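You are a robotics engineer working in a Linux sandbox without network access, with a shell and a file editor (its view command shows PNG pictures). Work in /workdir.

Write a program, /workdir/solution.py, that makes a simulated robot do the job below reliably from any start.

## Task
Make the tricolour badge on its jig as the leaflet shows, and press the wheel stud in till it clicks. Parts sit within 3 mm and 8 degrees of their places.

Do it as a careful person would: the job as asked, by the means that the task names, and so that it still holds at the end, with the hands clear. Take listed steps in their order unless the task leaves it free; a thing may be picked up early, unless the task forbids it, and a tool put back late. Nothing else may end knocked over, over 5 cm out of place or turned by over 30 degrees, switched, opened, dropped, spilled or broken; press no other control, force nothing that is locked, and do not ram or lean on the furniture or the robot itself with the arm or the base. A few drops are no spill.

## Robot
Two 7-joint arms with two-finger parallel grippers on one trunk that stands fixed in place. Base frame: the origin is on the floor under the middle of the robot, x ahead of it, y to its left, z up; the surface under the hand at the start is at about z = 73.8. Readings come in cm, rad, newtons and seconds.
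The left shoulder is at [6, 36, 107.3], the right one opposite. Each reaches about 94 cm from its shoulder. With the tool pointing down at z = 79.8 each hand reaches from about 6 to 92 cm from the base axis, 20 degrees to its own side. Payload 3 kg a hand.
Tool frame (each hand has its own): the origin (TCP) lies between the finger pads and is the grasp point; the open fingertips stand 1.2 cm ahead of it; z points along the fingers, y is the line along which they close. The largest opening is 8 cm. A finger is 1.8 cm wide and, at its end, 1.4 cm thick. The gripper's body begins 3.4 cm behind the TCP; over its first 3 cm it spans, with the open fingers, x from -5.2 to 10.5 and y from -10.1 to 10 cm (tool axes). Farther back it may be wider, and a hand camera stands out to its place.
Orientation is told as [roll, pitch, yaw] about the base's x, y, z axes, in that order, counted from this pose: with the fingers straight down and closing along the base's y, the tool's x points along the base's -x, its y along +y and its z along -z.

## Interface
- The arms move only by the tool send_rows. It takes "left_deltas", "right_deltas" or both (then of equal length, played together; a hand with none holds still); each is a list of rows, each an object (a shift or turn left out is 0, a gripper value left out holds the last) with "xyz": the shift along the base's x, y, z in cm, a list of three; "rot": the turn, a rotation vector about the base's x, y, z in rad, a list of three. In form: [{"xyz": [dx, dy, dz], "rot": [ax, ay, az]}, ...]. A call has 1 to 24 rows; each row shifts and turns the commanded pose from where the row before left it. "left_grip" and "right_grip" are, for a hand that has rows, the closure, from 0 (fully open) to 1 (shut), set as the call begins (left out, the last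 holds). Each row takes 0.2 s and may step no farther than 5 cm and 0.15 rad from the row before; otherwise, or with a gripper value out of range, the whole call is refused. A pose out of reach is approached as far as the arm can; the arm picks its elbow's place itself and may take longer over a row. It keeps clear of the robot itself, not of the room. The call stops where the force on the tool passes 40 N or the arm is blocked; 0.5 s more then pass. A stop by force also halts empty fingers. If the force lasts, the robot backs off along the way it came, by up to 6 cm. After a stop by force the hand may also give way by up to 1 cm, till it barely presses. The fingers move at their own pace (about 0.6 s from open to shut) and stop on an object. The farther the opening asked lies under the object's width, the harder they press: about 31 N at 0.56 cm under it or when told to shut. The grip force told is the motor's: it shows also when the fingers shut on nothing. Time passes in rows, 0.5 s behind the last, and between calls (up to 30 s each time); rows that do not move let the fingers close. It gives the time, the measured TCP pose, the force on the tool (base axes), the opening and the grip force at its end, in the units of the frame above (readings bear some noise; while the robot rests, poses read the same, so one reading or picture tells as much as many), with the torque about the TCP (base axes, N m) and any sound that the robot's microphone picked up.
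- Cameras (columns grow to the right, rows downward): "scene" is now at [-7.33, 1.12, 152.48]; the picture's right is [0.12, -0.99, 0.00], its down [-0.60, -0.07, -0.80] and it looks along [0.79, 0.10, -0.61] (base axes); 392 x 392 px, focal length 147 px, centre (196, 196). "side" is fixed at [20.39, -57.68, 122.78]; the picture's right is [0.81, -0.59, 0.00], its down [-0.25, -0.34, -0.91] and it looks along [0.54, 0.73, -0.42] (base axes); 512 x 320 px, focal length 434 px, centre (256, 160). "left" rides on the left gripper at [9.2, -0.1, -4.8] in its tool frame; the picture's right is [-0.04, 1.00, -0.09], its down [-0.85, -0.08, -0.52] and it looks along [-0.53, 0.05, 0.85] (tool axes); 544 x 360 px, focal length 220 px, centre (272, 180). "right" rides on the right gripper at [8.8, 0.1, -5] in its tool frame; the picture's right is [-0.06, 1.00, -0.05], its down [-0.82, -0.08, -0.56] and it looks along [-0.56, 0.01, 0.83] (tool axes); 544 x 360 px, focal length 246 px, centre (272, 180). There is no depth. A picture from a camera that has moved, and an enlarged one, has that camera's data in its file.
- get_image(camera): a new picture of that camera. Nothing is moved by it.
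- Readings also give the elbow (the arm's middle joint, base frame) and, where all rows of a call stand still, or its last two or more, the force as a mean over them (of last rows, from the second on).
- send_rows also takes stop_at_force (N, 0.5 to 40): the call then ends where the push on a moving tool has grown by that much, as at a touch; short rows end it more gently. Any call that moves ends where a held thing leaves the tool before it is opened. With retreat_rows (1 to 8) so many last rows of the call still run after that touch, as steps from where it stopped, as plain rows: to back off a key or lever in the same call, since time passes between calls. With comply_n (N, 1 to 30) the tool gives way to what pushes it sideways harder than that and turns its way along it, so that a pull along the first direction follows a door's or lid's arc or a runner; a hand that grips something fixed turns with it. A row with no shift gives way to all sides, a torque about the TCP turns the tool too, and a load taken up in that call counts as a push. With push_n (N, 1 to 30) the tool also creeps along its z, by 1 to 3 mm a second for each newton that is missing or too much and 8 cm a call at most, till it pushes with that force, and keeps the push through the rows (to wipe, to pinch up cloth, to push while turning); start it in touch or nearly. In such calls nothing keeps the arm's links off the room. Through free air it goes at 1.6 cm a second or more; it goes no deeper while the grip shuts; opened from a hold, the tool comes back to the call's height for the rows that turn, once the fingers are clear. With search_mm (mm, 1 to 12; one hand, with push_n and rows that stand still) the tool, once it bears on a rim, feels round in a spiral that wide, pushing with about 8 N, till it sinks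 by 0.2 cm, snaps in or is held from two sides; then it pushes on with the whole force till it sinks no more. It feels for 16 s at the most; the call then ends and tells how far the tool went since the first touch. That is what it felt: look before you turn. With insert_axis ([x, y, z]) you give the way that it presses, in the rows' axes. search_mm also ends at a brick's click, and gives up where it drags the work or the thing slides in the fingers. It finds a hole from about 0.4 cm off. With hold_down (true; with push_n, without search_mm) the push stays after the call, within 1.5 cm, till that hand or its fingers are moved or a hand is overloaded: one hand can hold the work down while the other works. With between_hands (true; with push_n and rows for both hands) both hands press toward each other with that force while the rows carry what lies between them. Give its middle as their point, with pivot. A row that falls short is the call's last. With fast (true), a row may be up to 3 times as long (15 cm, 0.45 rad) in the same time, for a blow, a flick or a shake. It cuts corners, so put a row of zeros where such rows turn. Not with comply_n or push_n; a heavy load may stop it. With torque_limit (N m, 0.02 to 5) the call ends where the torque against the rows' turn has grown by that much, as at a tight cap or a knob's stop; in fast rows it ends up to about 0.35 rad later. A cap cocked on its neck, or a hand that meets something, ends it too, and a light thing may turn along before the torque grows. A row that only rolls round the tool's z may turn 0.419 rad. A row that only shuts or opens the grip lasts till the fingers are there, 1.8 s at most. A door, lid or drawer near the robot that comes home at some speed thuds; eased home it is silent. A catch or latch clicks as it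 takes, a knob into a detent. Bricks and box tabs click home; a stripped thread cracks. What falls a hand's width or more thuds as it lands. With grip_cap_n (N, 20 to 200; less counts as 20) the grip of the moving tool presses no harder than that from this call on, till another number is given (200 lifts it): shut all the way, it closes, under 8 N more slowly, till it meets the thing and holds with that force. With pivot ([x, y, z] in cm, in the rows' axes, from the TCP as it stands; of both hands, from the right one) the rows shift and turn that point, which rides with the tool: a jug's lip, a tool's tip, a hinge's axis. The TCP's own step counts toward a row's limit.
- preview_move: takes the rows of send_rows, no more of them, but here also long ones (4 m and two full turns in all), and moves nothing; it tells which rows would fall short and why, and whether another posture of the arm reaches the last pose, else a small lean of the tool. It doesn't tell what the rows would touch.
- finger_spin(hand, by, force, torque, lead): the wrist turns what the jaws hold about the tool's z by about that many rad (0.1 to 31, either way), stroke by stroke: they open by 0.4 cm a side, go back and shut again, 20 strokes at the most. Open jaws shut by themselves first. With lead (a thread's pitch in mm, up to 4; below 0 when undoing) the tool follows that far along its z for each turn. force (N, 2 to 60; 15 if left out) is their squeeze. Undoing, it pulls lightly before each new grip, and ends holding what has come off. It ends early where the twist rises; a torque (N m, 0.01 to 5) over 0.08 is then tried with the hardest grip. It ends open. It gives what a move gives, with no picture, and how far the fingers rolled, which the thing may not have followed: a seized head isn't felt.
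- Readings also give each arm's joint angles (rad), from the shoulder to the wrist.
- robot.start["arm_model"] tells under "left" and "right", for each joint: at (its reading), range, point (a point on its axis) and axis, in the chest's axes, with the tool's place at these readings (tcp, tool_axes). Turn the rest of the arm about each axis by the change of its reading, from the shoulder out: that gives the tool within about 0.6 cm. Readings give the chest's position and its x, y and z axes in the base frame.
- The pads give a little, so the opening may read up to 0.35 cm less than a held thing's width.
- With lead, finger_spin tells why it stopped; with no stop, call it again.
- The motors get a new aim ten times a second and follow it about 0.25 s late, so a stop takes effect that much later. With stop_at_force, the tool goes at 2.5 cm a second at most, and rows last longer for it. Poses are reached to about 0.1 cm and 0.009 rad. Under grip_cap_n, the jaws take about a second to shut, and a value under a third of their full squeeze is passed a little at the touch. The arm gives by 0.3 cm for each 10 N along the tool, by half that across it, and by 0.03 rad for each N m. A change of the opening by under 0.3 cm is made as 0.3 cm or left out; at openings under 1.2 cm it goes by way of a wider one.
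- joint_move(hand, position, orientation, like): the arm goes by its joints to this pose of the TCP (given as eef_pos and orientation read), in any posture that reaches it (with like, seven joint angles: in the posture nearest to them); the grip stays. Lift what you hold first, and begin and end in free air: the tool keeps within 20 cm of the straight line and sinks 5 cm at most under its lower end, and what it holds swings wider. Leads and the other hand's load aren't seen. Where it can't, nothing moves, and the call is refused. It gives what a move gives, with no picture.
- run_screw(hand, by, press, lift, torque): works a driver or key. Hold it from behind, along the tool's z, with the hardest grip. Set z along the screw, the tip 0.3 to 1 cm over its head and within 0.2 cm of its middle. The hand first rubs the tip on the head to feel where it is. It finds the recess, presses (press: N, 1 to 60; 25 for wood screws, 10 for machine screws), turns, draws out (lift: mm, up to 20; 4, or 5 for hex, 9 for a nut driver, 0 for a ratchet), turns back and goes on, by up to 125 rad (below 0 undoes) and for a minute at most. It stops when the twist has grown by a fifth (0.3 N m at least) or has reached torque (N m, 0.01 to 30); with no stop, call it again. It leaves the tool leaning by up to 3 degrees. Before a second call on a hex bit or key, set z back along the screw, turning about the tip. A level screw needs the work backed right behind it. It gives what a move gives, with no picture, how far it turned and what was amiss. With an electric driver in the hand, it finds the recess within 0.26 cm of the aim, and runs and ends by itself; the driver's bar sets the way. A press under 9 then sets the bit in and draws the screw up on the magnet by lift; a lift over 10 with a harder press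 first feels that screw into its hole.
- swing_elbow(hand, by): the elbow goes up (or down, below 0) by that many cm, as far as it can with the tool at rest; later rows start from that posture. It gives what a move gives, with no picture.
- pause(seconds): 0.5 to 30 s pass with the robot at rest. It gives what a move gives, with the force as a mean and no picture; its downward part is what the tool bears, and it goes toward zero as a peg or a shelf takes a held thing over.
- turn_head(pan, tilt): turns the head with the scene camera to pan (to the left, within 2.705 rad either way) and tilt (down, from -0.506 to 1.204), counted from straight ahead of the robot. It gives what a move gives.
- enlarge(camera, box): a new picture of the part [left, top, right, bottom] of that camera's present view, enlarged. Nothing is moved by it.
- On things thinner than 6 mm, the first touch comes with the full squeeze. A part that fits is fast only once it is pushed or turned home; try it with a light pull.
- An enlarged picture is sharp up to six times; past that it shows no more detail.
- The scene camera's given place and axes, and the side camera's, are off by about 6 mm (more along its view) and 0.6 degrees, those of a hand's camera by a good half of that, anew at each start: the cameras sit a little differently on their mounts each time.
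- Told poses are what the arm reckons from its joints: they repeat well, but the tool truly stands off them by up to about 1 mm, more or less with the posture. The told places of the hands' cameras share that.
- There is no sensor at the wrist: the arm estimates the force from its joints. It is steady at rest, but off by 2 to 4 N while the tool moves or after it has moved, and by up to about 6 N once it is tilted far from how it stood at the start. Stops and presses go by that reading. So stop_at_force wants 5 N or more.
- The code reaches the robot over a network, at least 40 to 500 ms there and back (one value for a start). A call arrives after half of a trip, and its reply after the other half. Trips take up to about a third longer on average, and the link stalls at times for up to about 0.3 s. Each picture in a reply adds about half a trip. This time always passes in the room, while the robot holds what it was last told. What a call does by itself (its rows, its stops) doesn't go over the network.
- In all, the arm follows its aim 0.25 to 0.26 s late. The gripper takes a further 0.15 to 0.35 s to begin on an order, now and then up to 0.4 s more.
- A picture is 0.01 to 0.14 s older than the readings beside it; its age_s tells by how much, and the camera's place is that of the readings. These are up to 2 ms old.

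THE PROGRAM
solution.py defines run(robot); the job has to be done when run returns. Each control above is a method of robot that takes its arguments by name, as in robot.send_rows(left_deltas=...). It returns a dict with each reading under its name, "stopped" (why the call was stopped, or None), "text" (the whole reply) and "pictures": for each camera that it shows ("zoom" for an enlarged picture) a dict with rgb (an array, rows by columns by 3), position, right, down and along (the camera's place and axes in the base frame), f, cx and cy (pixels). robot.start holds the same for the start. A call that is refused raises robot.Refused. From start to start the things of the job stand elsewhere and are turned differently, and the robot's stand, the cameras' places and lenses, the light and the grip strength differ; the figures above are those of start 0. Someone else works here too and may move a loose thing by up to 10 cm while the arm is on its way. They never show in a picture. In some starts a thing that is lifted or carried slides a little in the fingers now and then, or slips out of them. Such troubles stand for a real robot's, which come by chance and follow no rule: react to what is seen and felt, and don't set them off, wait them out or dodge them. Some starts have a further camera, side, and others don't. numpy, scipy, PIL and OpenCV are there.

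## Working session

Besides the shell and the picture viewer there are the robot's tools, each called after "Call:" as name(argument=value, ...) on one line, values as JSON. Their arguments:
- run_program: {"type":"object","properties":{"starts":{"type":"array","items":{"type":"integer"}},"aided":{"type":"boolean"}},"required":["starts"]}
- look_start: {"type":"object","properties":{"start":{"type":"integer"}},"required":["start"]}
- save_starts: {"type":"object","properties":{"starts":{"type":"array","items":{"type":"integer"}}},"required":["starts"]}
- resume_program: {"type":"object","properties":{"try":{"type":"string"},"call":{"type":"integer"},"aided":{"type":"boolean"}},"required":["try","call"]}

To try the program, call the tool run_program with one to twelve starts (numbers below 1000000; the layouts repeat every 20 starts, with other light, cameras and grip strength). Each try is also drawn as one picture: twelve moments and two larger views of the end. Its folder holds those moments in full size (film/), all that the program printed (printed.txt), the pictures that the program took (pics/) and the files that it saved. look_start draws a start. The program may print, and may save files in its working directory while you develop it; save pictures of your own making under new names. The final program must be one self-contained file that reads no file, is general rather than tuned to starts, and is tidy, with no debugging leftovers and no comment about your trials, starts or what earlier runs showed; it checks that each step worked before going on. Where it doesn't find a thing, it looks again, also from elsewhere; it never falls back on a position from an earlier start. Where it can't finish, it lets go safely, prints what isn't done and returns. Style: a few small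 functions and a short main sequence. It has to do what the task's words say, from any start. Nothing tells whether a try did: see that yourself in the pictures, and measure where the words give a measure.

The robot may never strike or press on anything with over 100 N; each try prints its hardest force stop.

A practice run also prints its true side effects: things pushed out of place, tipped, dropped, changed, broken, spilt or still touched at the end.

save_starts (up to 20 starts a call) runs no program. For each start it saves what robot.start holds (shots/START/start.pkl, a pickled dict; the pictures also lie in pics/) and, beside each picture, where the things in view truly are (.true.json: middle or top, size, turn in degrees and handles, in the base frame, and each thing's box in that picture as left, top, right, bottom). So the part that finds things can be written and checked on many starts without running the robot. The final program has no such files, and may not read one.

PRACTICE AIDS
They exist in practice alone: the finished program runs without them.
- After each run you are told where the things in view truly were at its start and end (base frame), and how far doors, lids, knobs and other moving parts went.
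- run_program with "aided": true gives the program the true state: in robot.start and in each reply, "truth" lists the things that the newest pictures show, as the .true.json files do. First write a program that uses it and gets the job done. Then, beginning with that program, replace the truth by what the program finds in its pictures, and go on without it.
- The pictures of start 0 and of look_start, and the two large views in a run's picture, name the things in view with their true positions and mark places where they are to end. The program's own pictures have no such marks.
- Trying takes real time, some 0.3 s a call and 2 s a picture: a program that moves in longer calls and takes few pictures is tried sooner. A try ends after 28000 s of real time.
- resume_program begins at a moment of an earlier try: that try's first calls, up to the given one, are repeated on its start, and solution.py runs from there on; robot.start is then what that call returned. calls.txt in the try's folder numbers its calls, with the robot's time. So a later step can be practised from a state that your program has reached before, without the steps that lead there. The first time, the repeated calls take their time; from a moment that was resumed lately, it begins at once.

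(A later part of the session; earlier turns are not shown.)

```bash
cd /workdir && cat src/d_arm.py src/e_bench.py
```

```text
# ---------------------------------------------------------------- room to move


class Setback(Exception):
    """A step didn't work; it may be tried again."""


class Relief:
    """The height of the table and of what stands on it, from (shape, pose) pairs."""
    CORNER, CELL, SIZE = np.array([15.0, -80.0]), 0.1, np.array([1100, 1600])

    def __init__(self, table, standing):
        triangles = np.concatenate([apply(frame, shape.triangles) for shape, frame in standing])
        self.heights = paint(np.full(self.SIZE[::-1], table, np.float32),
                             (triangles[..., :2] - self.CORNER) / self.CELL, triangles[..., 2].max(1))

    def clearance(self, frame, points):
        """How far the points, given in that frame, stay above it."""
        points = apply(frame, points)
        columns, rows = np.clip(np.rint((points[:, :2] - self.CORNER) / self.CELL).astype(int), 0, self.SIZE - 1).T
        return (points[:, 2] - self.heights[rows, columns]).min()


def lattice(step, *spans):
    """Points on the faces of a box."""
    points = np.stack(np.meshgrid(*(np.linspace(a, b, 2 + int((b - a) / step)) for a, b in spans)), -1).reshape(-1, 3)
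    return points[(points[:, :, None] == np.array(spans)).any((1, 2))]


HAND_BODY = np.concatenate([lattice(0.9, *spans) for spans in (
    ((-1.8, 1.8), (-10.3, 10.3), (-5, -3.2)), ((-2.6, 2.6), (-10.5, 10.5), (-7, -5)),
    ((-3.4, 3.4), (-10.5, 10.5), (-10, -7)), ((-5.4, -2.5), (-2.3, 2.3), (-9, -3.6)),
    ((3.4, 8), (-0.8, 0.8), (-9, -6)), ((8, 10.9), (-2.2, 2.2), (-7, -4.1)),
    ((8, 12.8), (-2.2, 2.2), (-9, -6)), ((-5.5, 5.5), (-5.5, 5.5), (-26, -10.5)))])


@lru_cache(None)
def hand_points(gap, margin=0.0):
    """Points on the hand in the tool frame, with a margin round the fingers."""
    finger = np.concatenate([lattice(0.25, (-x - margin, x + margin), (y0, y1 + margin), z) for x, y0, y1, z in (
        (0.66, 0, 1.44, (1.1, 1.2)), (0.9, 0, 1.44, (-0.6, 0.9)), (1.0, 0.8, 1.9, (-1.6, -1.0)), (1.05, 1.3, 2.55, (-3, -1.9)))])
    finger[:, 1] += gap / 2
    return np.concatenate([finger, finger * [1, -1, 1], HAND_BODY])


# ---------------------------------------------------------------- arms


class Arm:
    """One arm with its gripper and its camera. Its load is the part in its fingers, at held in the tool frame."""

    def __init__(self, robot, name):
        self.robot, self.name, self.reading = robot, name, robot.start
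        model = robot.start["arm_model"][name]
        self.shoulder = np.add(robot.start["chest position"], model["point"][0])
        self.mid_roll = np.mean(model["range"][6])
        self.home = pose((44, 1.1 * self.shoulder[1], self.shoulder[2])) @ DOWN
        self.lens = robot.start["pictures"][name]
        self.mount = inverse(self.tool) @ camera_pose(self.lens)
        self.correction = np.eye(4)
        self.load, self.held = None, None

    @property
    def tool(self):
        turn = Rotation.from_euler("xyz", self.reading[self.name + "_orientation"])
        return pose(self.reading[self.name + "_eef_pos"], turn.as_rotvec()) @ DOWN

    @property
    def gap(self):
        return self.reading[self.name + "_finger_gap"]

    @property
    def push(self):
        return self.reading[self.name + "_ft_force"][2]

    def carrying_to(self, frame):
        """The tool pose that brings the load to that pose."""
        return frame @ inverse(self.held)

    def easy_yaw(self, frame):
        return np.arctan2(*(frame[:2, 3] - self.shoulder[:2])[::-1]) - self.mid_roll

    def coordinates(self, frame):
        """A tool pose as position, lean and yaw, the yaw counted within the wrist's range."""
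        x, y, z = frame[:3, 2]
        lean = unit(np.array([y, -x, 0])) * np.arctan2(np.hypot(x, y), -z)
        upright = turned(*-lean) @ frame @ DOWN
        yaw = self.easy_yaw(frame) + wrap(np.arctan2(upright[1, 0], upright[0, 0]) - self.easy_yaw(frame))
        return np.r_[frame[:3, 3], lean[:2], yaw]

    def strain(self, frame):
        """How awkward a tool pose is; infinite where it is out of reach."""
        to_wrist = frame[:3, 3] - 20.7 * frame[:3, 2] - self.shoulder
        along = to_wrist @ frame[:3, 2]
        stretch = np.hypot(along, np.sqrt(to_wrist @ to_wrist - along ** 2) - 8.8)
        roll = abs(self.coordinates(frame)[5] - self.easy_yaw(frame))
        return max(stretch - 67, 0) / 4 + (roll / 2.7) ** 4 if stretch < 71.3 and roll < 2.8 else np.inf

    def path(self, start, goal, shift, turn):
        """Poses from start to goal, at most shift cm and turn rad apart."""
        a, b = self.coordinates(start), self.coordinates(goal)
        count = 1 + int(max(np.linalg.norm((b - a)[:3]) / shift, (np.linalg.norm((b - a)[3:5]) + abs(b - a)[5]) / turn))
        return [pose(c[:3], (*c[3:5], 0)) @ turned(z=c[5]) @ DOWN for c in np.linspace(a, b, count + 1)]

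    def rows(self, goals, shift, turn):
        """Rows through the goals, with a row at rest at each corner."""
        poses = [p for start, goal in zip([self.tool, *goals], goals) for p in self.path(start, goal, shift, turn)]
        steps = [step_between(a, b) for a, b in zip(poses, poses[1:])]
        return [{"xyz": step[:3].tolist(), "rot": step[3:].tolist()} for step in steps]

    def reaches(self, *goals):
        try:
            reply = self.robot.preview_move(**{self.name + "_deltas": self.rows(goals, 60, 1.4)})
        except self.robot.Refused:
            return False
        return "fall short" not in reply["text"]

    def command(self, control, **arguments):
        """Runs a control that moves the arm, and returns why it was stopped, if it was."""
        try:
            self.reading = control(**arguments)
        except self.robot.Refused as refusal:
            raise Setback(refusal) from None
        return self.reading["stopped"]

    def send(self, rows, **options):
        return self.command(self.robot.send_rows, **{self.name + "_deltas": rows}, **options)

    def move(self, *goals, shift=3.0):
        rows = self.rows(goals, shift, 0.14)
        for first in range(0, len(rows), 24):
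            if self.send(rows[first:first + 24]):
                raise Setback(self.reading["stopped"])

    def feel(self, goal, shift, force=8):
        """Moves slowly to the goal, or till the tool meets that force; tells whether it got there."""
        return not self.send(self.rows([goal], shift, 0.14)[:24], stop_at_force=force)

    def creep(self, goal, height):
        """Feels its way down to the goal from that height, in stages that each make up for the last one's miss."""
        return all(self.feel(raised(goal, z), 0.12) for z in np.linspace(height, 0, 2 + int(height / 0.3)))

    def park(self, height):
        """Goes home by way of that height, and brings the elbow back upright."""
        self.move(raised(self.tool, max(height - self.tool[2, 3], 0)), self.home, shift=4.5)
        if abs(self.reading[self.name + "_elbow"][1] - self.shoulder[1]) > 10:
            self.command(self.robot.joint_move, hand=self.name, position=self.home[:3, 3].tolist(), orientation=[0, 0, 0],
                         like=[0, -0.5, 0, 2.6, 0, 1.1, 0])

    def set_gap(self, gap):
        self.send([{}], grip_cap_n=20, **{self.name + "_grip": float(np.clip(1 - gap / 8, 0, 1))})

    def look(self, points, margin, blockers=()):
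        """A view enlarged to the points and margin cm round them."""
        whole = View(self.lens, inverse(camera_pose(self.lens)) @ self.tool @ self.mount @ self.correction)
        pixels = np.clip(whole.project(points), 0, whole.size)
        share = (np.ptp(pixels, axis=0) + 2 * margin * whole.scale(points.mean(0))) / whole.size
        size = whole.size * np.clip(share.max(), 1 / 6, 1)
        corner = np.clip((pixels.min(0) + pixels.max(0) - size) / 2, 0, whole.size - size)
        reply = self.robot.enlarge(camera=self.name, box=[int(round(v)) for v in (*corner, *(corner + size))])
        return View(reply["pictures"]["zoom"], self.correction, [(fingers_shape(self.gap), self.tool), *blockers])

    def calibrate(self):
        """Finds where the camera really sits, from how it sees the open fingers."""
        self.set_gap(8)
        fingers = fingers_shape(self.gap)
        for yaw in (0, 0.5, -0.5):
            self.move(self.home @ turned(z=yaw), shift=4.5)
            view = self.look(apply(self.tool, fingers.vertices[fingers.vertices[:, 2] > -1]), 1.5)
            view.blockers = []
            seen, score = best_pose(fingers, [self.tool @ shifted(0.5 * k, 0, -0.3 * k) for k in range(-4, 5)], view, 1.5, 0.3, UNTURNED)
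            if score > CONFIRMED:
                self.correction = inverse(view.camera) @ self.tool @ inverse(seen) @ view.camera
                return
        raise Setback(f"the {self.name} camera doesn't show its fingers")


# ---------------------------------------------------------------- what stands where


class Bench:
    """The two arms, and what is known about the things on the table."""

    def __init__(self, robot):
        self.arms = [Arm(robot, name) for name in ("left", "right")]
        self.table = 73.8
        self.jig = Thing("jig", jig_shape(), "walnut", headings(3))
        self.boards = [Thing("rosette board", rosette_board_shape(), "wood", headings(3), level=1.5),
                       Thing("tail board", tail_board_shape(), "wood", headings(3), level=0.9)]
        self.parts = badge_parts(self.jig)
        self.stud = self.parts[-1]
        self.scenery = []
        self.on_jig = {self.jig: np.eye(4)}

    def loose(self, but=None):
        return [(part.shape, part.pose) for part in self.parts
                if part is not but and part.pose is not None and part not in self.on_jig]

    def relief(self, but=None):
        fixtures = [(thing.shape, thing.pose) for thing in (self.jig, *self.boards) if thing.pose is not None]
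        return Relief(self.table, self.scenery + fixtures + self.loose(but))

    def seats(self, part):
        seats = [part.support.pose @ seat for seat in part.seats]
        if part.rest is None:
            return seats
        x, y, _ = apply(inverse(seats[0]) @ self.jig.pose, part.rest)
        return [seats[0] @ turned(z=np.arctan(y / x))]

    def free_seats(self, part):
        taken = [other.pose for other in self.on_jig if other.name == part.name]
        return [seat for seat in self.seats(part) if all(part.apart(seat, frame) > 2 for frame in taken)]

    def nearest_seat(self, part):
        return min(self.free_seats(part), key=lambda seat: part.apart(seat, part.pose))

    def note(self, thing, frame):
        """Keeps a pose that was seen, if any, and tells whether there was one."""
        twins = [part.pose for part in self.parts if part.name == thing.name and part is not thing and part.pose is not None]
        if frame is None or any(thing.apart(frame, twin) < 1 for twin in twins):
            return False
        if thing is self.jig:
            self.table = frame[2, 3] - JIG_HEIGHT
            for part, offset in self.on_jig.items():
                part.pose = frame @ offset
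        elif thing in self.on_jig:
            self.on_jig[thing] = inverse(self.jig.pose) @ frame
        elif thing in self.boards:
            frame[2, 3] = self.table
        elif thing is self.stud:
            x, y, _ = (-UP if thing.pose is None or abs(frame[2, 2]) < 0.7 else thing.pose[:3, 0]) @ frame[:3, :3]
            frame = frame @ turned(z=np.arctan2(y, x))
        thing.pose = frame
        return True

    def join(self, part):
        """From now on the part counts as a piece of the jig. Pleated parts keep some play, so they only cover it."""
        self.on_jig[part] = inverse(self.jig.pose) @ part.pose
        solids, covers = list(self.jig.shape.solids), list(self.jig.shape.covers)
        (covers if part.pleated else solids).extend(apply(self.on_jig[part], solid) for solid in part.shape.solids)
        self.jig.shape = Shape(solids, covers=covers)

    def play(self, part):
        """The shift from the badge's axis to the hole in the part's host."""
        return shifted(*(part.host.pose - part.support.pose)[:2, 3]) if part.host else np.eye(4)


def travel(bench, arm, goal):
    """Takes the hand and its load to the goal, over all that stands between."""
    give_way(bench, arm)
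    part = arm.load
    relief, points = bench.relief(part), hand_points(round(arm.gap, 1), 1.0)
    if part:
        load = apply(arm.held, part.shape.points[::5])
        points = np.concatenate([points, load + unit(load - load.mean(0)) * [1, 1, 0]])
    start = arm.tool
    needed = max(p[2, 3] - relief.clearance(p, points) for p in arm.path(start, goal, 0.7, 0.06))
    top = max(needed + (1.2 if part else 3.0), min(start[2, 3], goal[2, 3]))
    corners = [raised(end, top - end[2, 3]) for end in (start, goal) if top > end[2, 3] + 0.2]
    arm.move(*corners, goal, shift=2.5 if part else 4.0)


def give_way(bench, busy=None):
    """Parks every arm but the busy one."""
    for arm in bench.arms:
        if arm is not busy and distance(arm.tool, arm.home) > 3:
            arm.park(bench.table + 16)


def handier(bench, goal):
    return min(bench.arms, key=lambda arm: min(arm.strain(goal), 9) + distance(arm.tool, goal) / 30)


def look_out(bench, focus, yaw=0.0):
    """A wide view of a place on the table, and the arm that takes it."""
    place = pose((*focus[:2], bench.table), (0, 0, yaw))
    goal = place @ shifted(-9, 0, 26) @ DOWN
    arm = min(bench.arms, key=lambda arm: distance(arm.home, goal))
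    give_way(bench, arm)
    arm.move(raised(arm.tool, max(bench.table + 16 - arm.tool[2, 3], 0)), goal, shift=4.5)
    return arm, arm.look(apply(place, level(arc(24, np.arange(8) * 45 * DEG), 0)), 0, bench.scenery)


def measure(bench, arm, thing, guess, radius, tumbled=()):
    """Looks closely for a thing within that radius of a guess, and tells whether it is there."""
    view = arm.look(apply(guess, thing.shape.vertices), radius)
    frame = follow(thing.shape, guess, view, radius, thing.attitudes, *tumbled, slack=thing.slack)
    return frame is not None and has_its_hue(thing, frame, view) and bench.note(thing, frame)


def candidates(bench, wide, thing, least):
    """Rough poses where a wide view is at least that much like the thing."""
    rivals = bench.parts + bench.boards if thing in bench.boards else bench.parts
    others = [(other.shape, other.pose) for other in rivals if other is not thing and other.pose is not None]
    return propose(thing, wide, others, bench.table, least)


def find(bench, thing):
    """Looks for a thing where it was, then from more and more places."""
    centre = np.array([66.0, 1.0]) if bench.jig.pose is None else bench.jig.middle()[:2]
    places = [centre + step for step in ((0, 0), (0, 20), (0, -20), (-16, 0), (-8, 36), (-8, -36))]
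    if thing.pose is not None:
        places.insert(0, thing.middle()[:2])
    for yaw, focus in itertools.product((0, 0.6), places):
        arm, wide = look_out(bench, focus, -yaw * np.sign(focus[1]))
        if focus is places[0] and thing.pose is not None and measure(bench, arm, thing, thing.pose, 3, thing.tumbled):
            return
        near = [guess for guess in candidates(bench, wide, thing, FAINT / 3)
                if np.linalg.norm(apply(guess, thing.shape.middle)[:2] - focus) < 22]
        if any(measure(bench, arm, thing, guess, 1.8, thing.tumbled) for guess in near[:3]):
            return
    raise Setback(f"the {thing.name} is nowhere to be seen")


def leaflet_in(wide, bench):
    """The leaning leaflet as an obstacle. Its foot is the line behind the jig where much white begins."""
    places, rgb, sight = from_above(wide, [], bench.table + 0.3)
    white = places[likeness(rgb, "white") * sight > 0.5]

    def band(line, near, far):
        x, y, _ = apply(inverse(line), white).T
        return y[(near < x) & (x < far) & (abs(y) < 40)]

    hub = shifted(*bench.jig.pose[:2, 3], bench.table)
    lines = [hub @ turn @ shifted(x) for turn in headings(1, -20, 21) for x in np.arange(5, 26, MAP_CELL)]
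    foot = max(lines, key=lambda line: len(band(line, 0, 1)) - len(band(line, -2, 0)))
    if len(band(foot, 0, 1)) * MAP_CELL ** 2 < 12:
        return []
    slabs = [box(0.53 * z - 0.2, 19.3, -21.5, 21.5, z, z + 0.5) for z in np.arange(0, 26.5, 0.5)]
    return [(Shape(slabs, 9), foot @ shifted(y=np.median(band(foot, 0, 1))))]


def trays_in(wide, bench):
    """Large blue patches as obstacles."""
    places, rgb, sight = from_above(wide, [], bench.table)
    patches = cv2.findContours((likeness(rgb, "teal") * sight > 0.5).astype(np.uint8), cv2.RETR_EXTERNAL, cv2.CHAIN_APPROX_SIMPLE)[0]
    hulls = [cv2.convexHull(patch)[:, 0] for patch in patches if cv2.contourArea(patch) * MAP_CELL ** 2 > 50]
    return [(Shape([prism(places[hull[:, 1], hull[:, 0], :2], 0, 7.5)], 9), shifted(z=bench.table)) for hull in hulls]


def survey(bench):
    """Calibrates the cameras, then finds the jig and what lies on either side of it."""
    for arm in bench.arms:
        arm.calibrate()
    find(bench, bench.jig)
    arm, wide = look_out(bench, bench.jig.pose[:2, 3] + [3, 0])
    bench.scenery += leaflet_in(wide, bench)
    for side in (-19, 19):
        arm, wide = look_out(bench, bench.jig.middle() + [0, side, 0])
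        bench.scenery += trays_in(wide, bench)
        beyond = Shape([box(-30, 40, *sorted((0.2 * side, -4 * side)), -2, -1.9)], 9)
        wide.blockers.append((beyond, pose(bench.jig.middle())))
        for thing in bench.boards + bench.parts:
            for guess in itertools.islice(candidates(bench, wide, thing, 1.1 * FAINT), 3 * (thing.pose is None)):
                if measure(bench, arm, thing, guess, 1.8):
                    break
```

```bash
cd /workdir && cat src/f_job.py
```

```text
# ---------------------------------------------------------------- planning

SPARE = 1.0  # by how much the fingers are opened wider than a part
ENTRY = 0.85  # how far above its goal a part touches nothing yet
Plan = namedtuple("Plan", "cost arm grip goal")


def crowding(relief, part, start, grip):
    """How tight it is round the fingers at a grip; infinite if the hand would meet something."""
    tool = raised(start @ grip.frame, np.clip(-relief.clearance(start, part.shape.vertices), 0, 0.25))
    tight = [relief.clearance(tool, hand_points(grip.width + SPARE, margin)) < 0 for margin in (0.1, 0.4, 0.8)]
    return np.inf if tight[0] else 2.0 * tight[1] + 0.5 * tight[2]


def plans(bench, relief, part, start, goals, grips, count):
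    """The easiest ways, that many at most, to take a part from its start to one of the goals."""
    picks = [(grip.cost + arm.strain(start @ grip.frame) + 0.6 * part.times_tried(start @ grip.frame), arm, grip)
             for grip in grips for arm in bench.arms]
    found = []
    for cost, arm, grip in sorted(picks, key=cost_of):
        if cost >= (found[-1].cost if len(found) == count else np.inf):
            break
        cost += crowding(relief, part, start, grip)
        yaw, places = arm.coordinates(start @ grip.frame)[5], [goal @ grip.frame for goal in goals if cost < np.inf]
        costs = [cost + arm.strain(place) + 0.2 * abs(arm.coordinates(place)[5] - yaw) + 0.6 * part.times_tried(place) for place in places]
        for k in np.argsort(costs):
            if costs[k] < np.inf and relief.clearance(places[k], hand_points(grip.width + 0.3)) > -0.03:
                found = sorted(found + [Plan(costs[k], arm, grip, goals[k])], key=cost_of)[:count]
                break
    return found


def cost_of(option):
    return option[0]


def seating_plans(bench, relief, part, start, count):
    goals = [seat @ part.release for seat in bench.free_seats(part)]
    return plans(bench, relief, part, start, goals, [grip for grip in part.grips if grip.fine], count)


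def detour_plans(bench, relief, part):
    """Ways to lay the part down where it can be taken afresh and brought to its seat."""
    spot, lying = free_spot(bench, relief), part.attitudes[0] @ pose(-part.shape.middle)
    rests = [spot @ turn @ raised(lying, 0.1 - apply(lying, part.shape.vertices)[:, 2].min()) for turn in headings(30)]
    onward = [(plan.cost, rest) for rest in rests for plan in seating_plans(bench, relief, part, rest, 1)]
    rests = [rest for _, rest in sorted(onward, key=cost_of)]
    for goals in (rests[:4], rests[4:]):
        yield from plans(bench, relief, part, part.pose, goals, part.grips, 10)


def overturning_plans(bench, relief, part):
    """Ways to take a part that lies on its face, and to let it go from a level hand, tipped past its edge."""
    spot = raised(free_spot(bench, relief), 6.2)
    tools = [spot @ turn @ DOWN @ turned(y=90 * DEG) for turn in headings(30)]
    options = [plans(bench, relief, part, part.pose, [tool @ inverse(grip.frame) for tool in tools], [grip], 1) for grip in part.back_grips]
    return sorted(itertools.chain(*options), key=cost_of)[:20]


def first_reachable(bench, part, options):
    for plan in options:
        give_way(bench, plan.arm)
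        pick, place = part.pose @ plan.grip.frame, plan.goal @ plan.grip.frame
        if plan.arm.reaches(raised(pick, 7), pick, raised(place, 5), place):
            part.tried += [pick, place]
            return plan
    return None


def free_spot(bench, relief):
    """A bare place on the table in front of the jig."""
    ground = lattice(0.5, (-7, 7), (-7, 7), (0, 0.1))
    spots = [pose((bench.jig.middle()[0] - x, y, bench.table)) for x in (20, 24) for y in (0, -8, 8, -16, 16, -24, 24)]
    return max(spots, key=lambda spot: min(relief.clearance(spot, ground), -0.1))


# ---------------------------------------------------------------- handling


def pick(bench, part, plan):
    """Looks at the part from close by and grips it, if the plan still suits how it lies."""
    arm, grip, planned = plan.arm, plan.grip, part.pose
    travel(bench, arm, raised(planned @ grip.frame, 5))
    arm.set_gap(grip.width + SPARE)
    if not measure(bench, arm, part, planned, 1.0):
        raise Setback("it isn't where it was")
    tool = part.pose @ grip.frame
    if distance(planned, part.pose) > 1 or arm.strain(tool) + crowding(bench.relief(part), part, part.pose, grip) == np.inf:
        return False
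    way_out = unit(UP - tool[2, 1] * tool[:3, 1])
    arm.move(pose(3 * way_out) @ tool, shift=1.5)
    if not arm.feel(tool, 0.4) and distance(arm.tool, tool) > 0.3:
        raise Setback("the fingers met something")
    arm.set_gap(0)
    if abs(arm.gap - grip.width) > (0.45 if grip.fine else 0.5 * grip.width):
        raise Setback("the fingers didn't get it")
    arm.load, arm.held = part, inverse(arm.tool) @ part.pose
    arm.move(pose(1.5 * way_out) @ arm.tool, shift=0.6)
    return True


def look_at_jig(bench, arm, part):
    hub = apply(bench.jig.pose, box(-5.5, 4.5, -4.5, 4.5, 0, 2).reshape(-1, 3))
    return arm.look(np.r_[hub, apply(part.pose, part.shape.vertices)], 0.5)


def check_jig(bench, arm, view, part):
    """Measures the jig behind the part, and the part's host. A camera that looks nearly level goes by the host alone."""
    jig, host = bench.jig, part.host
    view.blockers.append((part.shape, part.pose))
    hole = host and follow(host.shape, host.pose, view, 0.6, host.outlines, slack=NEARLY_LEVEL, lying=False)
    if hole is not None and view.camera[2, 2] > -0.4:
        seen = pose((hole - host.pose)[:3, 3]) @ jig.pose
    else:
        seen = follow(jig.shape, jig.pose, view, 1.0, jig.attitudes, slack=NEARLY_LEVEL, lying=False)
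    if seen is None:
        whole = arm.look(apply(jig.pose, jig.shape.vertices), 1, [(part.shape, part.pose)])
        seen = follow(jig.shape, jig.pose, whole, 1.0, jig.attitudes, slack=NEARLY_LEVEL, lying=False)
    if not bench.note(jig, seen):
        raise Setback("the jig isn't where it was")
    if host:
        bench.note(host, hole)


def check_hold(bench, arm):
    """Measures how the load sits in the fingers and, in the same picture, where the jig is."""
    part = arm.load
    part.pose = arm.tool @ arm.held
    view = look_at_jig(bench, arm, part)
    swung = [arm.tool @ turned(y=a * DEG) @ arm.held @ turn for a in range(-40, 41, 4) for turn in headings(4, -8, 9)]
    if not bench.note(part, follow(part.shape, part.pose, view, 1.0, [pose(-frame[:3, 3]) @ frame for frame in swung], lying=False)):
        raise Setback("it doesn't show in the fingers")
    arm.held = inverse(arm.tool) @ part.pose
    if view.eye[2] > bench.seats(part)[0][2, 3] + 4:
        check_jig(bench, arm, view, part)


def line_up(bench, arm, goal):
    """Brings the load above its goal, which is given in the jig's frame. Returns the tool's pose for that goal."""
    def tool_at(height):
        return arm.carrying_to(raised(bench.play(arm.load) @ bench.jig.pose @ goal, height))

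    for _ in range(5):
        arm.move(raised(arm.tool, max(tool_at(ENTRY)[2, 3] - arm.tool[2, 3], 0)), tool_at(ENTRY + 1.2), tool_at(ENTRY + 0.3), shift=1.0)
        check_hold(bench, arm)
        if arm.load.apart(arm.load.pose, tool_at(ENTRY + 0.3) @ arm.held) < 0.3:
            return tool_at(0)
    raise Setback("it keeps shifting")


def insert(bench, arm, release):
    """Lowers the load onto its pin or into its hole, trying a little beside it if it stays on the rim.

    Once it is in its host, it draws that to the badge's axis.
    """
    part, tool = arm.load, arm.carrying_to(raised(release, arm.load.onward))
    travel(bench, arm, raised(tool, max(2.5, 5.5 + bench.seats(part)[0][2, 3] - (tool @ arm.mount)[2, 3])))
    goal = inverse(bench.jig.pose) @ raised(release, part.onward)
    check_hold(bench, arm)
    for offset in 0.12 * np.array([(0, 0), (-1, 0), (1, 0), (0, 1), (0, -1), (-2, 0), (2, 0)]):
        tool = line_up(bench, arm, pose(offset @ unit((goal @ inverse(arm.held))[:3, :2].T * [1, 1, 0])) @ goal)
        arm.creep(tool, ENTRY)
        check_hold(bench, arm)
        if apply(part.pose - bench.jig.pose @ goal, part.anchor)[2] < 0.24:
            if part.host:
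                arm.creep(raised(inverse(bench.play(part)) @ tool, -part.onward), part.onward)
            return
    raise Setback("it doesn't go in")


def lay_down(bench, arm, goal):
    travel(bench, arm, raised(arm.carrying_to(goal), 2))
    arm.feel(arm.carrying_to(goal), 0.2)


def let_go(arm):
    if arm.load:
        arm.load.pose, arm.load = arm.tool @ arm.held, None
    arm.set_gap(arm.gap + 0.6)
    arm.move(raised(arm.tool, 1.2), raised(arm.tool, 5), shift=0.8)


def on_seat(bench, part):
    """Looks whether the part lies on a seat; the stud may still stand proud of it by its catch."""
    if distance(part.pose, bench.nearest_seat(part)) > 2:
        return False
    viewpoint = bench.jig.pose @ shifted(-4, 0, 8.5) @ DOWN
    arm = handier(bench, viewpoint)
    travel(bench, arm, viewpoint)
    view = look_at_jig(bench, arm, part)
    if not bench.note(part, follow(part.shape, bench.nearest_seat(part), view, 1.0, part.attitudes)):
        raise Setback("it isn't where it was put")
    check_jig(bench, arm, view, part)
    seat = bench.nearest_seat(part)
    miss, ray = apply(part.pose - seat, part.anchor), unit(apply(seat, part.anchor) - view.eye)
    aside, turn = miss - ray * miss[2] / ray[2], step_between(seat, part.pose)[3:]
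    swing = np.linalg.norm(apply(part.pose - seat, part.shape.middle) - miss)
    if part is bench.stud:
        return np.hypot(*miss[:2]) < 0.5 and miss[2] < 0.37 and max(abs(turn)) < 8 * DEG
    if max(np.linalg.norm(aside), abs(miss[2]), swing) > 0.27 or max(abs(turn)) > 7 * DEG:
        return False
    has_play = any(other.host is part for other in bench.parts)
    part.pose = pose(aside * has_play) @ seat @ pose(part.anchor, turn * UP) @ pose(np.negative(part.anchor))
    return True


def fingertip_poses(bench, point, leans):
    """Arms and tool poses that set the shut fingertips on a point, the easiest first."""
    options = [(grip.cost + arm.strain(grip.frame), arm, grip.frame)
               for heading in range(0, 180, 15) for grip in pinches(point, heading, 0, leans=leans) for arm in bench.arms]
    return [(arm, tool) for cost, arm, tool in sorted(options, key=cost_of) if cost < np.inf]


def drag(bench, part):
    """Slides a part out of a tight place under the fingertips, the way that is most open."""
    relief, middle = bench.relief(part), part.middle()
    core = middle + 0.7 * (apply(part.pose, part.shape.points) - middle)
    top = middle - UP * Relief(bench.table, [(part.shape, part.pose)]).clearance(pose(middle), lattice(0.1, (-0.6, 0.6), (-0.6, 0.6), (0, 0)))

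    def free_run(way):
        return next((k - 1 for k in range(1, 12) if relief.clearance(pose(k * way), core) < -0.3), 11)

    way = max(level(arc(1, np.arange(0, 360, 5) * DEG), 0), key=lambda way: free_run(way) - 3 * way[0])
    for arm, tool in fingertip_poses(bench, top, LEANS):
        stroke = [pose(k * way) @ tool for k in range(free_run(way) + 1)]
        give_way(bench, arm)
        if all(relief.clearance(p, hand_points(0)) > -0.1 for p in stroke) and arm.reaches(raised(tool, 7), tool, stroke[-1]):
            travel(bench, arm, raised(tool, 5))
            arm.set_gap(0)
            arm.feel(tool, 0.4)
            arm.send([{}] * 4 + arm.rows([pose(free_run(way) * way) @ arm.tool], 0.6, 0.14), push_n=6)
            part.pose = pose(free_run(way) * way) @ part.pose
            arm.move(raised(arm.tool, 5))
            return
    raise Setback("no hand can get at it")


def move_part(bench, part):
    """Takes a part to its seat, or else to where that can be done from."""
    relief = bench.relief(part)
    on_face = part.back_grips and part.pose[2, 2] < 0
    direct = first_reachable(bench, part, seating_plans(bench, relief, part, part.pose, 10))
    plan = direct or first_reachable(bench, part, (overturning_plans if on_face else detour_plans)(bench, relief, part))
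    if not plan:
        drag(bench, part)
    elif pick(bench, part, plan):
        (insert if direct else lay_down)(bench, plan.arm, plan.goal)
        let_go(plan.arm)
    if not direct:
        find(bench, part)


def free_hands(bench):
    """Lays down what is still held, and takes the hands off the work."""
    for arm in bench.arms:
        if arm.load:
            arm.set_gap(0)
        if arm.load and arm.gap > 0.2:
            relief = bench.relief(arm.load)
            goal = free_spot(bench, relief) @ DOWN @ arm.held
            lay_down(bench, arm, raised(goal, 0.3 - relief.clearance(goal, arm.load.shape.vertices)))
        if arm.load or arm.tool[2, 3] < bench.table + 12:
            let_go(arm)


def press(bench):
    """Presses the stud with the shut fingertips, harder and harder. Tells whether it clicked."""
    relief = bench.relief(bench.stud)
    arm, tool = max(fingertip_poses(bench, apply(bench.stud.pose, (0, 0, 0.8)), LEANS[:3]),
                    key=lambda option: (relief.clearance(option[1], hand_points(0)) > 0.5, option[1][2, 2] < -0.999))
    travel(bench, arm, raised(tool, 3))
    arm.set_gap(0)
    arm.move(raised(tool, 0.3), shift=1.0)
    free, heard = arm.push, ""
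    for _ in range(20):
        clicked = "snap" in heard or "click" in heard
        if clicked or arm.push - free > 32:
            break
        arm.move(raised(arm.tool, -0.2), shift=0.1)
        heard = arm.reading["text"].partition("heard")[2]
    arm.move(raised(arm.tool, 4), shift=0.6)
    return clicked


def install(bench, part):
    """Gets the part onto its seat, and the stud home as well, looking afresh after each setback."""
    lost = part.pose is None
    for _ in range(16):
        try:
            if lost:
                free_hands(bench)
                find(bench, bench.jig)
                find(bench, part)
                lost = False
            if not on_seat(bench, part):
                move_part(bench, part)
            elif part is not bench.stud or press(bench):
                return
        except Setback as setback:
            print(f"{part.name}: {setback}; trying again")
            lost = True
    raise Setback(f"the {part.name} isn't in its place")


def withdraw(bench):
    for _ in range(3):
        with suppress(Setback):
            free_hands(bench)
            give_way(bench)
            return
    print("Not done: the hands aren't back home.")


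def run(robot):
    bench = Bench(robot)
    try:
        survey(bench)
        for part in bench.parts:
            install(bench, part)
            bench.join(part)
        print("The badge is made and its stud has clicked in.")
    except Setback as setback:
        print(f"Not done: {setback}.")
    withdraw(bench)
```

```bash
cd /workdir && cat dev/debug.py dev/drop.py dev/sub.py dev/offline.py dev/brief.py; ls dev runs | head -120
```

```text
# ---- development hooks
import pickle as _pk, time as _tm, traceback as _tb, sys as _sys
np.set_printoptions(suppress=True, linewidth=200, precision=2)
_S = dict(n=0, log=[], t0=_tm.time(), scores=[], truth={})
import builtins as _bi
def print(*a, **k):
    _bi.print(*a, **k, file=_S['out'])
    if a and str(a[0]).startswith(('Not done', 'The badge')): _bi.print(*a)
def _p(T):
    return f"{T[:3,3]} tilt {np.arccos(np.clip(abs(T[2,2]),0,1))/DEG:.1f}{'' if T[2,2]>0 else 'v'} yaw {np.arctan2(T[1,0],T[0,0])/DEG:.1f}"
def _wrap(name, after=None, before=None, owner=None):
    f = getattr(owner, name) if owner else globals()[name]
    def g(*a, **k):
        if before: before(*a, **k)
        r = f(*a, **k)
        if after: after(r, *a, **k)
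        return r
    setattr(owner, name, g) if owner else globals().__setitem__(name, g)
_wrap('best_pose', lambda r, *a, **k: _S['scores'].append(r))
def _follow(r, shape, guess, view, *a, **k):
    _S['n'] += 1; fits = _S['scores']; T = max(fits, key=score_of)[0] if r is None else r; b = _S['bench']
    name = next((t.name for t in [b.jig, *b.boards, *b.parts] if t.shape is shape), '?')
    who = [f.name for f in _tb.extract_stack() if f.name not in ('g', '_follow', 'measure', '<genexpr>')][-2:]
    print(f"  #{_S['n']:03d} {'/'.join(who)} {name}: {np.array([f[1] for f in fits])} {'NONE ' if r is None else ''}{_p(T)} d {step_between(guess, T)[:3]}")
    try: cv2.imwrite(f"o{_S['n']:03d}.jpg", overlay(view, [(shape, T)], s=1.5, crop=False)[..., ::-1])
    except Exception as e: print('overlay', e)
    _S['log'].append(dict(n=_S['n'], name=name, who=who, guess=guess, T=T, cam=view.camera, call=_S.get('pic'), look=_S.get('look'), arm=_S.get('arm'), scores=[f[1] for f in fits], args=a[:1], tool=view.blockers[0][1], gap=_S.get('gap'),
                          extra=[(next((t.name for t in b.parts if t.shape is s), '?'), f) for s, f in view.blockers[1:]], on_jig=[(p.name, o) for p, o in b.on_jig.items()]))
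_wrap('follow', _follow, lambda *a, **k: _S['scores'].clear())
def _send(r, arm, rows, **k):
    d = arm.reading; h = arm.name
    snd = [l for l in d['text'].split('\n') if any(w in l.lower() for w in ('sound', 'click', 'thud', 'heard'))]
    if r or k or snd: print(f"     [{_S['calls']}] t={d['time']} {h} {len(rows)} rows {k} -> {np.array(d[h+'_eef_pos'])} F {d[h+'_ft_force']} gap {arm.gap} {'STOP '+r[:110] if r else ''} {snd or ''}")
_wrap('send', _send, owner=Arm)
_wrap('look', lambda r, arm, *a, **k: _S.update(gap=arm.gap, pic=_S['calls'], look=_S.get('look', 0)+1, arm=arm.name), owner=Arm)
_wrap('feel', lambda r, arm, goal, *a, **k: print('     feel error', step_between(goal, arm.tool)*[1,1,1,57,57,57]), owner=Arm)
_wrap('calibrate', lambda r, arm, *a: print('calibrated', arm.name, round(_S['scores'][-1][1], 2), arm.correction[:3, 3]), owner=Arm)
_wrap('__init__', lambda r, b, *a: _S.update(bench=b), owner=Bench)
def _plan(r, bench, part, goals, *a):
    if r: print(f"PLAN [{_S['calls']}] {part.name} {r.arm.name} cost {r.cost:.2f} grip {r.grip.frame[:3,3]} w {r.grip.width} c {r.grip.cost:.2f} pick {r.arm.coordinates(part.pose @ r.grip.frame)} place {r.arm.coordinates(r.goal @ r.grip.frame)} real {_tm.time()-_S['t0']:.0f}")
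    else: print('PLAN none', part.name)
_wrap('first_reachable', _plan)
def _seat(r, bench, part):
    seat = min(bench.seats(part), key=lambda s: part.apart(s, part.pose))
    if distance(seat, part.pose) < 3: print(f"SEAT {part.name} {r} {apply(inverse(seat) @ part.pose, part.anchor) - part.anchor} {step_between(seat, part.pose)[3:]/DEG}")
_wrap('on_seat', _seat)
def _chk(r, bench, arm, view, part):
    seat = bench.nearest_seat(part); print(f"     rel {apply(inverse(bench.jig.pose) @ part.pose - inverse(bench.jig.pose) @ seat, part.anchor)} {step_between(seat, part.pose)[3:]/DEG} {(part.host.pose - part.support.pose)[:3, 3] if part.host else ''}")
_wrap('check_jig', _chk)
_wrap('has_its_hue', lambda r, *a: r or print('     wrong hue'))
_wrap('drag', before=lambda b, p: print('PLAN [%d] DRAG %s cost 0' % (_S['calls'], p.name)))
_wrap('overturning_plans', before=lambda b, r, p: print('PLAN [%d] OVERTURN %s cost 0' % (_S['calls'], p.name)))
_wrap('press', lambda r, *a: print('PRESS', r))
_wrap('leaflet_in', lambda r, *a: print('leaflet', [_p(f) for s, f in r]))
class _Robot:
    def __init__(s, r): s._r = r; _S['calls'] = 0
    def __getattr__(s, n):
        f = getattr(s._r, n)
        if n in ('start', 'Refused'): return f
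        def g(**k):
            _S['calls'] += 1; r = f(**k)
            if n == 'joint_move': print('     joint_move', r['time'], r[k['hand']+'_joint angles'], r['stopped'])
            if n == 'preview_move' and 'fall short' in r['text']: print('     preview', r['text'][:200])
            return r
        return g
_run = run
def run(robot):
    robot = _Robot(robot); _S['out'] = open('log.txt', 'w', buffering=1)
    try: _run(robot)
    except Exception: _tb.print_exc(file=_S['out']); raise
    finally: _pk.dump(_S['log'], open('log.pkl', 'wb'))
    b = _S['bench']; print('real', round(_tm.time()-_S['t0']), 'cpu', round(_tm.process_time()))
    if b.jig.pose is not None:
        h = b.relief().heights; cv2.imwrite('relief.png', np.clip((h - b.table)*45, 0, 255).astype('u1').T[::-1, ::-1])


# ---- recovery drill: the hand lets each part fall once on its way
_travel = travel; _dropped = set()
def travel(bench, arm, goal):
    part = arm.load
    rng = _S.setdefault('rng', np.random.default_rng(int(bench.table * 1e6) % 99991))
    if not part or part in _dropped: return _travel(bench, arm, goal)
    _dropped.add(part); move = arm.move
    def partial(*goals, shift):
        rows = arm.rows(goals, shift, 0.14)[:24]; k = rng.integers(1, max(len(rows) - 1, 2))
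        arm.send(rows[:k]); arm.send(rows[k:k + 2], **{arm.name + '_grip': float(np.clip(1 - (arm.gap + 1) / 8, 0, 1))})
    arm.move = partial
    try: _travel(bench, arm, goal)
    finally: del arm.move
    raise Setback('DRILL')
def sub(p, *pairs):
    s=open(p).read()
    for a,b in pairs:
        assert s.count(a)==1, (p, a, s.count(a))
        s=s.replace(a,b)
    open(p,'w').write(s)
def cut(p, a, b, new):
    s=open(p).read(); i=s.index(a); j=s.index(b, i) if b else len(s)
    open(p,'w').write(s[:i]+new+s[j:])
exec(open('/workdir/dev/replay.py').read())
import types, time
def bench_of(run, upto=9999):
    L = get(run); d = L[1]['dir']
    start = pickle.load(open(f"/workdir/shots/{int(d.split('start')[1]) % 20}/start.pkl", 'rb'))
    b = Bench(types.SimpleNamespace(start=start))
    pics = sorted(glob.glob(d+'/pics/*_zoom.png'), key=lambda p: int(os.path.basename(p).split('_')[0]))
    for n, e in L.items():
        if n > upto: break
        for p, (nm, o) in list(zip(b.parts, e['on_jig'][1:]))[len(b.on_jig)-1:]:
            p.pose = b.jig.pose @ o; b.join(p)
        if max(e['scores']) < FOUND: continue
        c = [t for t in [b.jig, *b.boards, *b.parts] if t.name == e['name']]
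        t = next((t for t in c if (t.pose is None if 'survey' in str(e['who']) else t not in b.on_jig)), c[0])
        b.note(t, e['T'].copy())
        if n == 1: b.scenery += leaflet_in(View(load(pics[e['look']])), b)
    return b, L
def show(ps, part):
    for r in list(ps)[:6]: print(r.arm.name, round(r.cost, 2), r.grip.width, 'pick', r.arm.coordinates(part.pose @ r.grip.frame), 'place', r.arm.coordinates(r.goal @ r.grip.frame))
def wide_of(e, back=2):
    pics = sorted(glob.glob(e['dir']+'/pics/*_zoom.png'), key=lambda p: int(os.path.basename(p).split('_')[0]))
    return view_of(dict(e, file=pics[e['look']-back], extra=[]))
import sys, re, glob
# one line per step
for d in sorted(glob.glob(f'/workdir/runs/{sys.argv[1]}*')):
    print('==', d.split('/')[-1]); out = []; line = ''; js = hs = ''
    for l in open((glob.glob(d+'/log.txt') or [d+'/printed.txt'])[0]):
        l = re.sub(' +', ' ', l.strip()).replace('[ ', '[')
        m = re.match(r'#(\d+) (\S+) ([a-z ?]+): \[([^]]*)\] (NONE)?', l)
        if l.startswith('PLAN'):
            out.append(line); p = re.match(r'PLAN (\[\d+\] .*?) cost (\S+)', l); line = f'{p[1]} c{p[2]}' if p else l
        elif m:
            s = max(map(float, m[4].split())); last = m[2]
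            if m[5]: line += f' #{int(m[1])}NONE({m[3]} {s})' if 'survey' not in m[2] or s > .33 else ''
            elif 'check_jig' in m[2]: js = f'{s}{hs}' if m[3] == 'jig' else f'h{s}'; hs = '' if m[3] == 'jig' else js
            else:
                who = m[2]
                if 'pick' in who or 'find' in who or s < .45: line += f' #{int(m[1])}:{s}'
        elif l.startswith('rel'):
            v = [float(x) for x in re.findall(r'-?\d+\.\d*', l)]
            if v[2] < .75 or 'stud' in line and v[2] < 3 or 'on_seat' in who: line += f" {'S' if 'on_seat' in who else 'i'}({v[0]:.2f},{v[1]:.2f},{v[2]:.2f}|{(v[3]**2+v[4]**2)**.5:.0f},{v[5]:.0f}|j{js})".replace('0.', '.')
        elif l.startswith('SEAT'): line += ' OK' if 'True' in l else ' NOTSEATED'
        elif l.startswith('feel error'): pass
        elif 'STOP' in l or 'sound' in l or 'click' in l or 'thud' in l or 'heard' in l:
            if l[0] == '[': line += ' ' + l.split()[0] + (re.search(r'F [^]]*]', l)[0] if 'heard' in l else '') + ('stop' if 'as was asked' in l else re.sub(r'.*hand\): ', '', l)[:50] if 'STOP' in l else '') + (l[l.rfind("['"):] if "']" in l else '')
            else: out.append(line); line = l
        elif 'trying again' in l: line += ' !! ' + l[:-14].split(': ')[-1][:50]
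        elif l.startswith(('Not done', 'The badge', 'real', 'Traceback', 'File')) or 'Error' in l: out.append(line); line = l
        elif l.startswith('PRESS'): line += ' ' + l
        elif l.startswith('joint_move'): line += ' jm'
        elif l.startswith('preview'): line += ' pv'
        elif l.startswith('calibrated'): line += ' cal' + l.split()[2]
    out.append(line)
    if len(sys.argv) > 2: out = [o for o in out if re.search(sys.argv[2] if sys.argv[2] != '-' else r'NONE|NOTSEAT|!!|i\(.*i\(|real|Error|stop|j\.3|PRESS F', o)]
    seen = {}
    for o in out:
        k = re.sub(r'[-\d.]+', '', o); seen[k] = seen.get(k, 0) + 1
        if seen[k] == 1 or '!!' not in o and 'none' not in o: print(o[:330])
    rep = [n for k, n in seen.items() if n > 1 and '!!' in k]
    if rep: print('repeats', rep)
dev:
C2.pkl
C2b.pkl
ba.py
base.py
bias.py
brief.py
d1.py
d2.py
d3.py
d4.py
d5.py
data.py
debug.py
draw.py
drop.py
e1.py
e2.py
e3.py
e4.py
feat.py
feat2.py
io_.py
leaf.py
lib.py
mont.py
offline.py
ortho.py
prop.py
replay.py
rescore.py
s1.py
s2.pkl
s2.py
s3.py
s4.py
s5.py
shapes_p.py
show.sh
src_v1
src_v2
sub.py
t1.py
t2.py
t3.py
t4.py
t5.py
tailfit.py
zb.py

runs:
002_start2
003_start2
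004_start2
005_start20
005_start21
005_start22
005_start23
005_start24
005_start25
005_start26
005_start27
005_start28
005_start29
006_start21
007_start21
008_start21
008_start22
009_start22
009_start24
010_start22
010_start24
011_start22
011_start24
012_start20
012_start21
012_start23
012_start25
013_start25
013_start26
013_start27
013_start28
013_start29
013_start30
014_start26
014_start28
014_start29
014_start30
014_start31
014_start32
015_start26
016_start26
017_start28
017_start31
017_start33
017_start34
017_start35
017_start36
```

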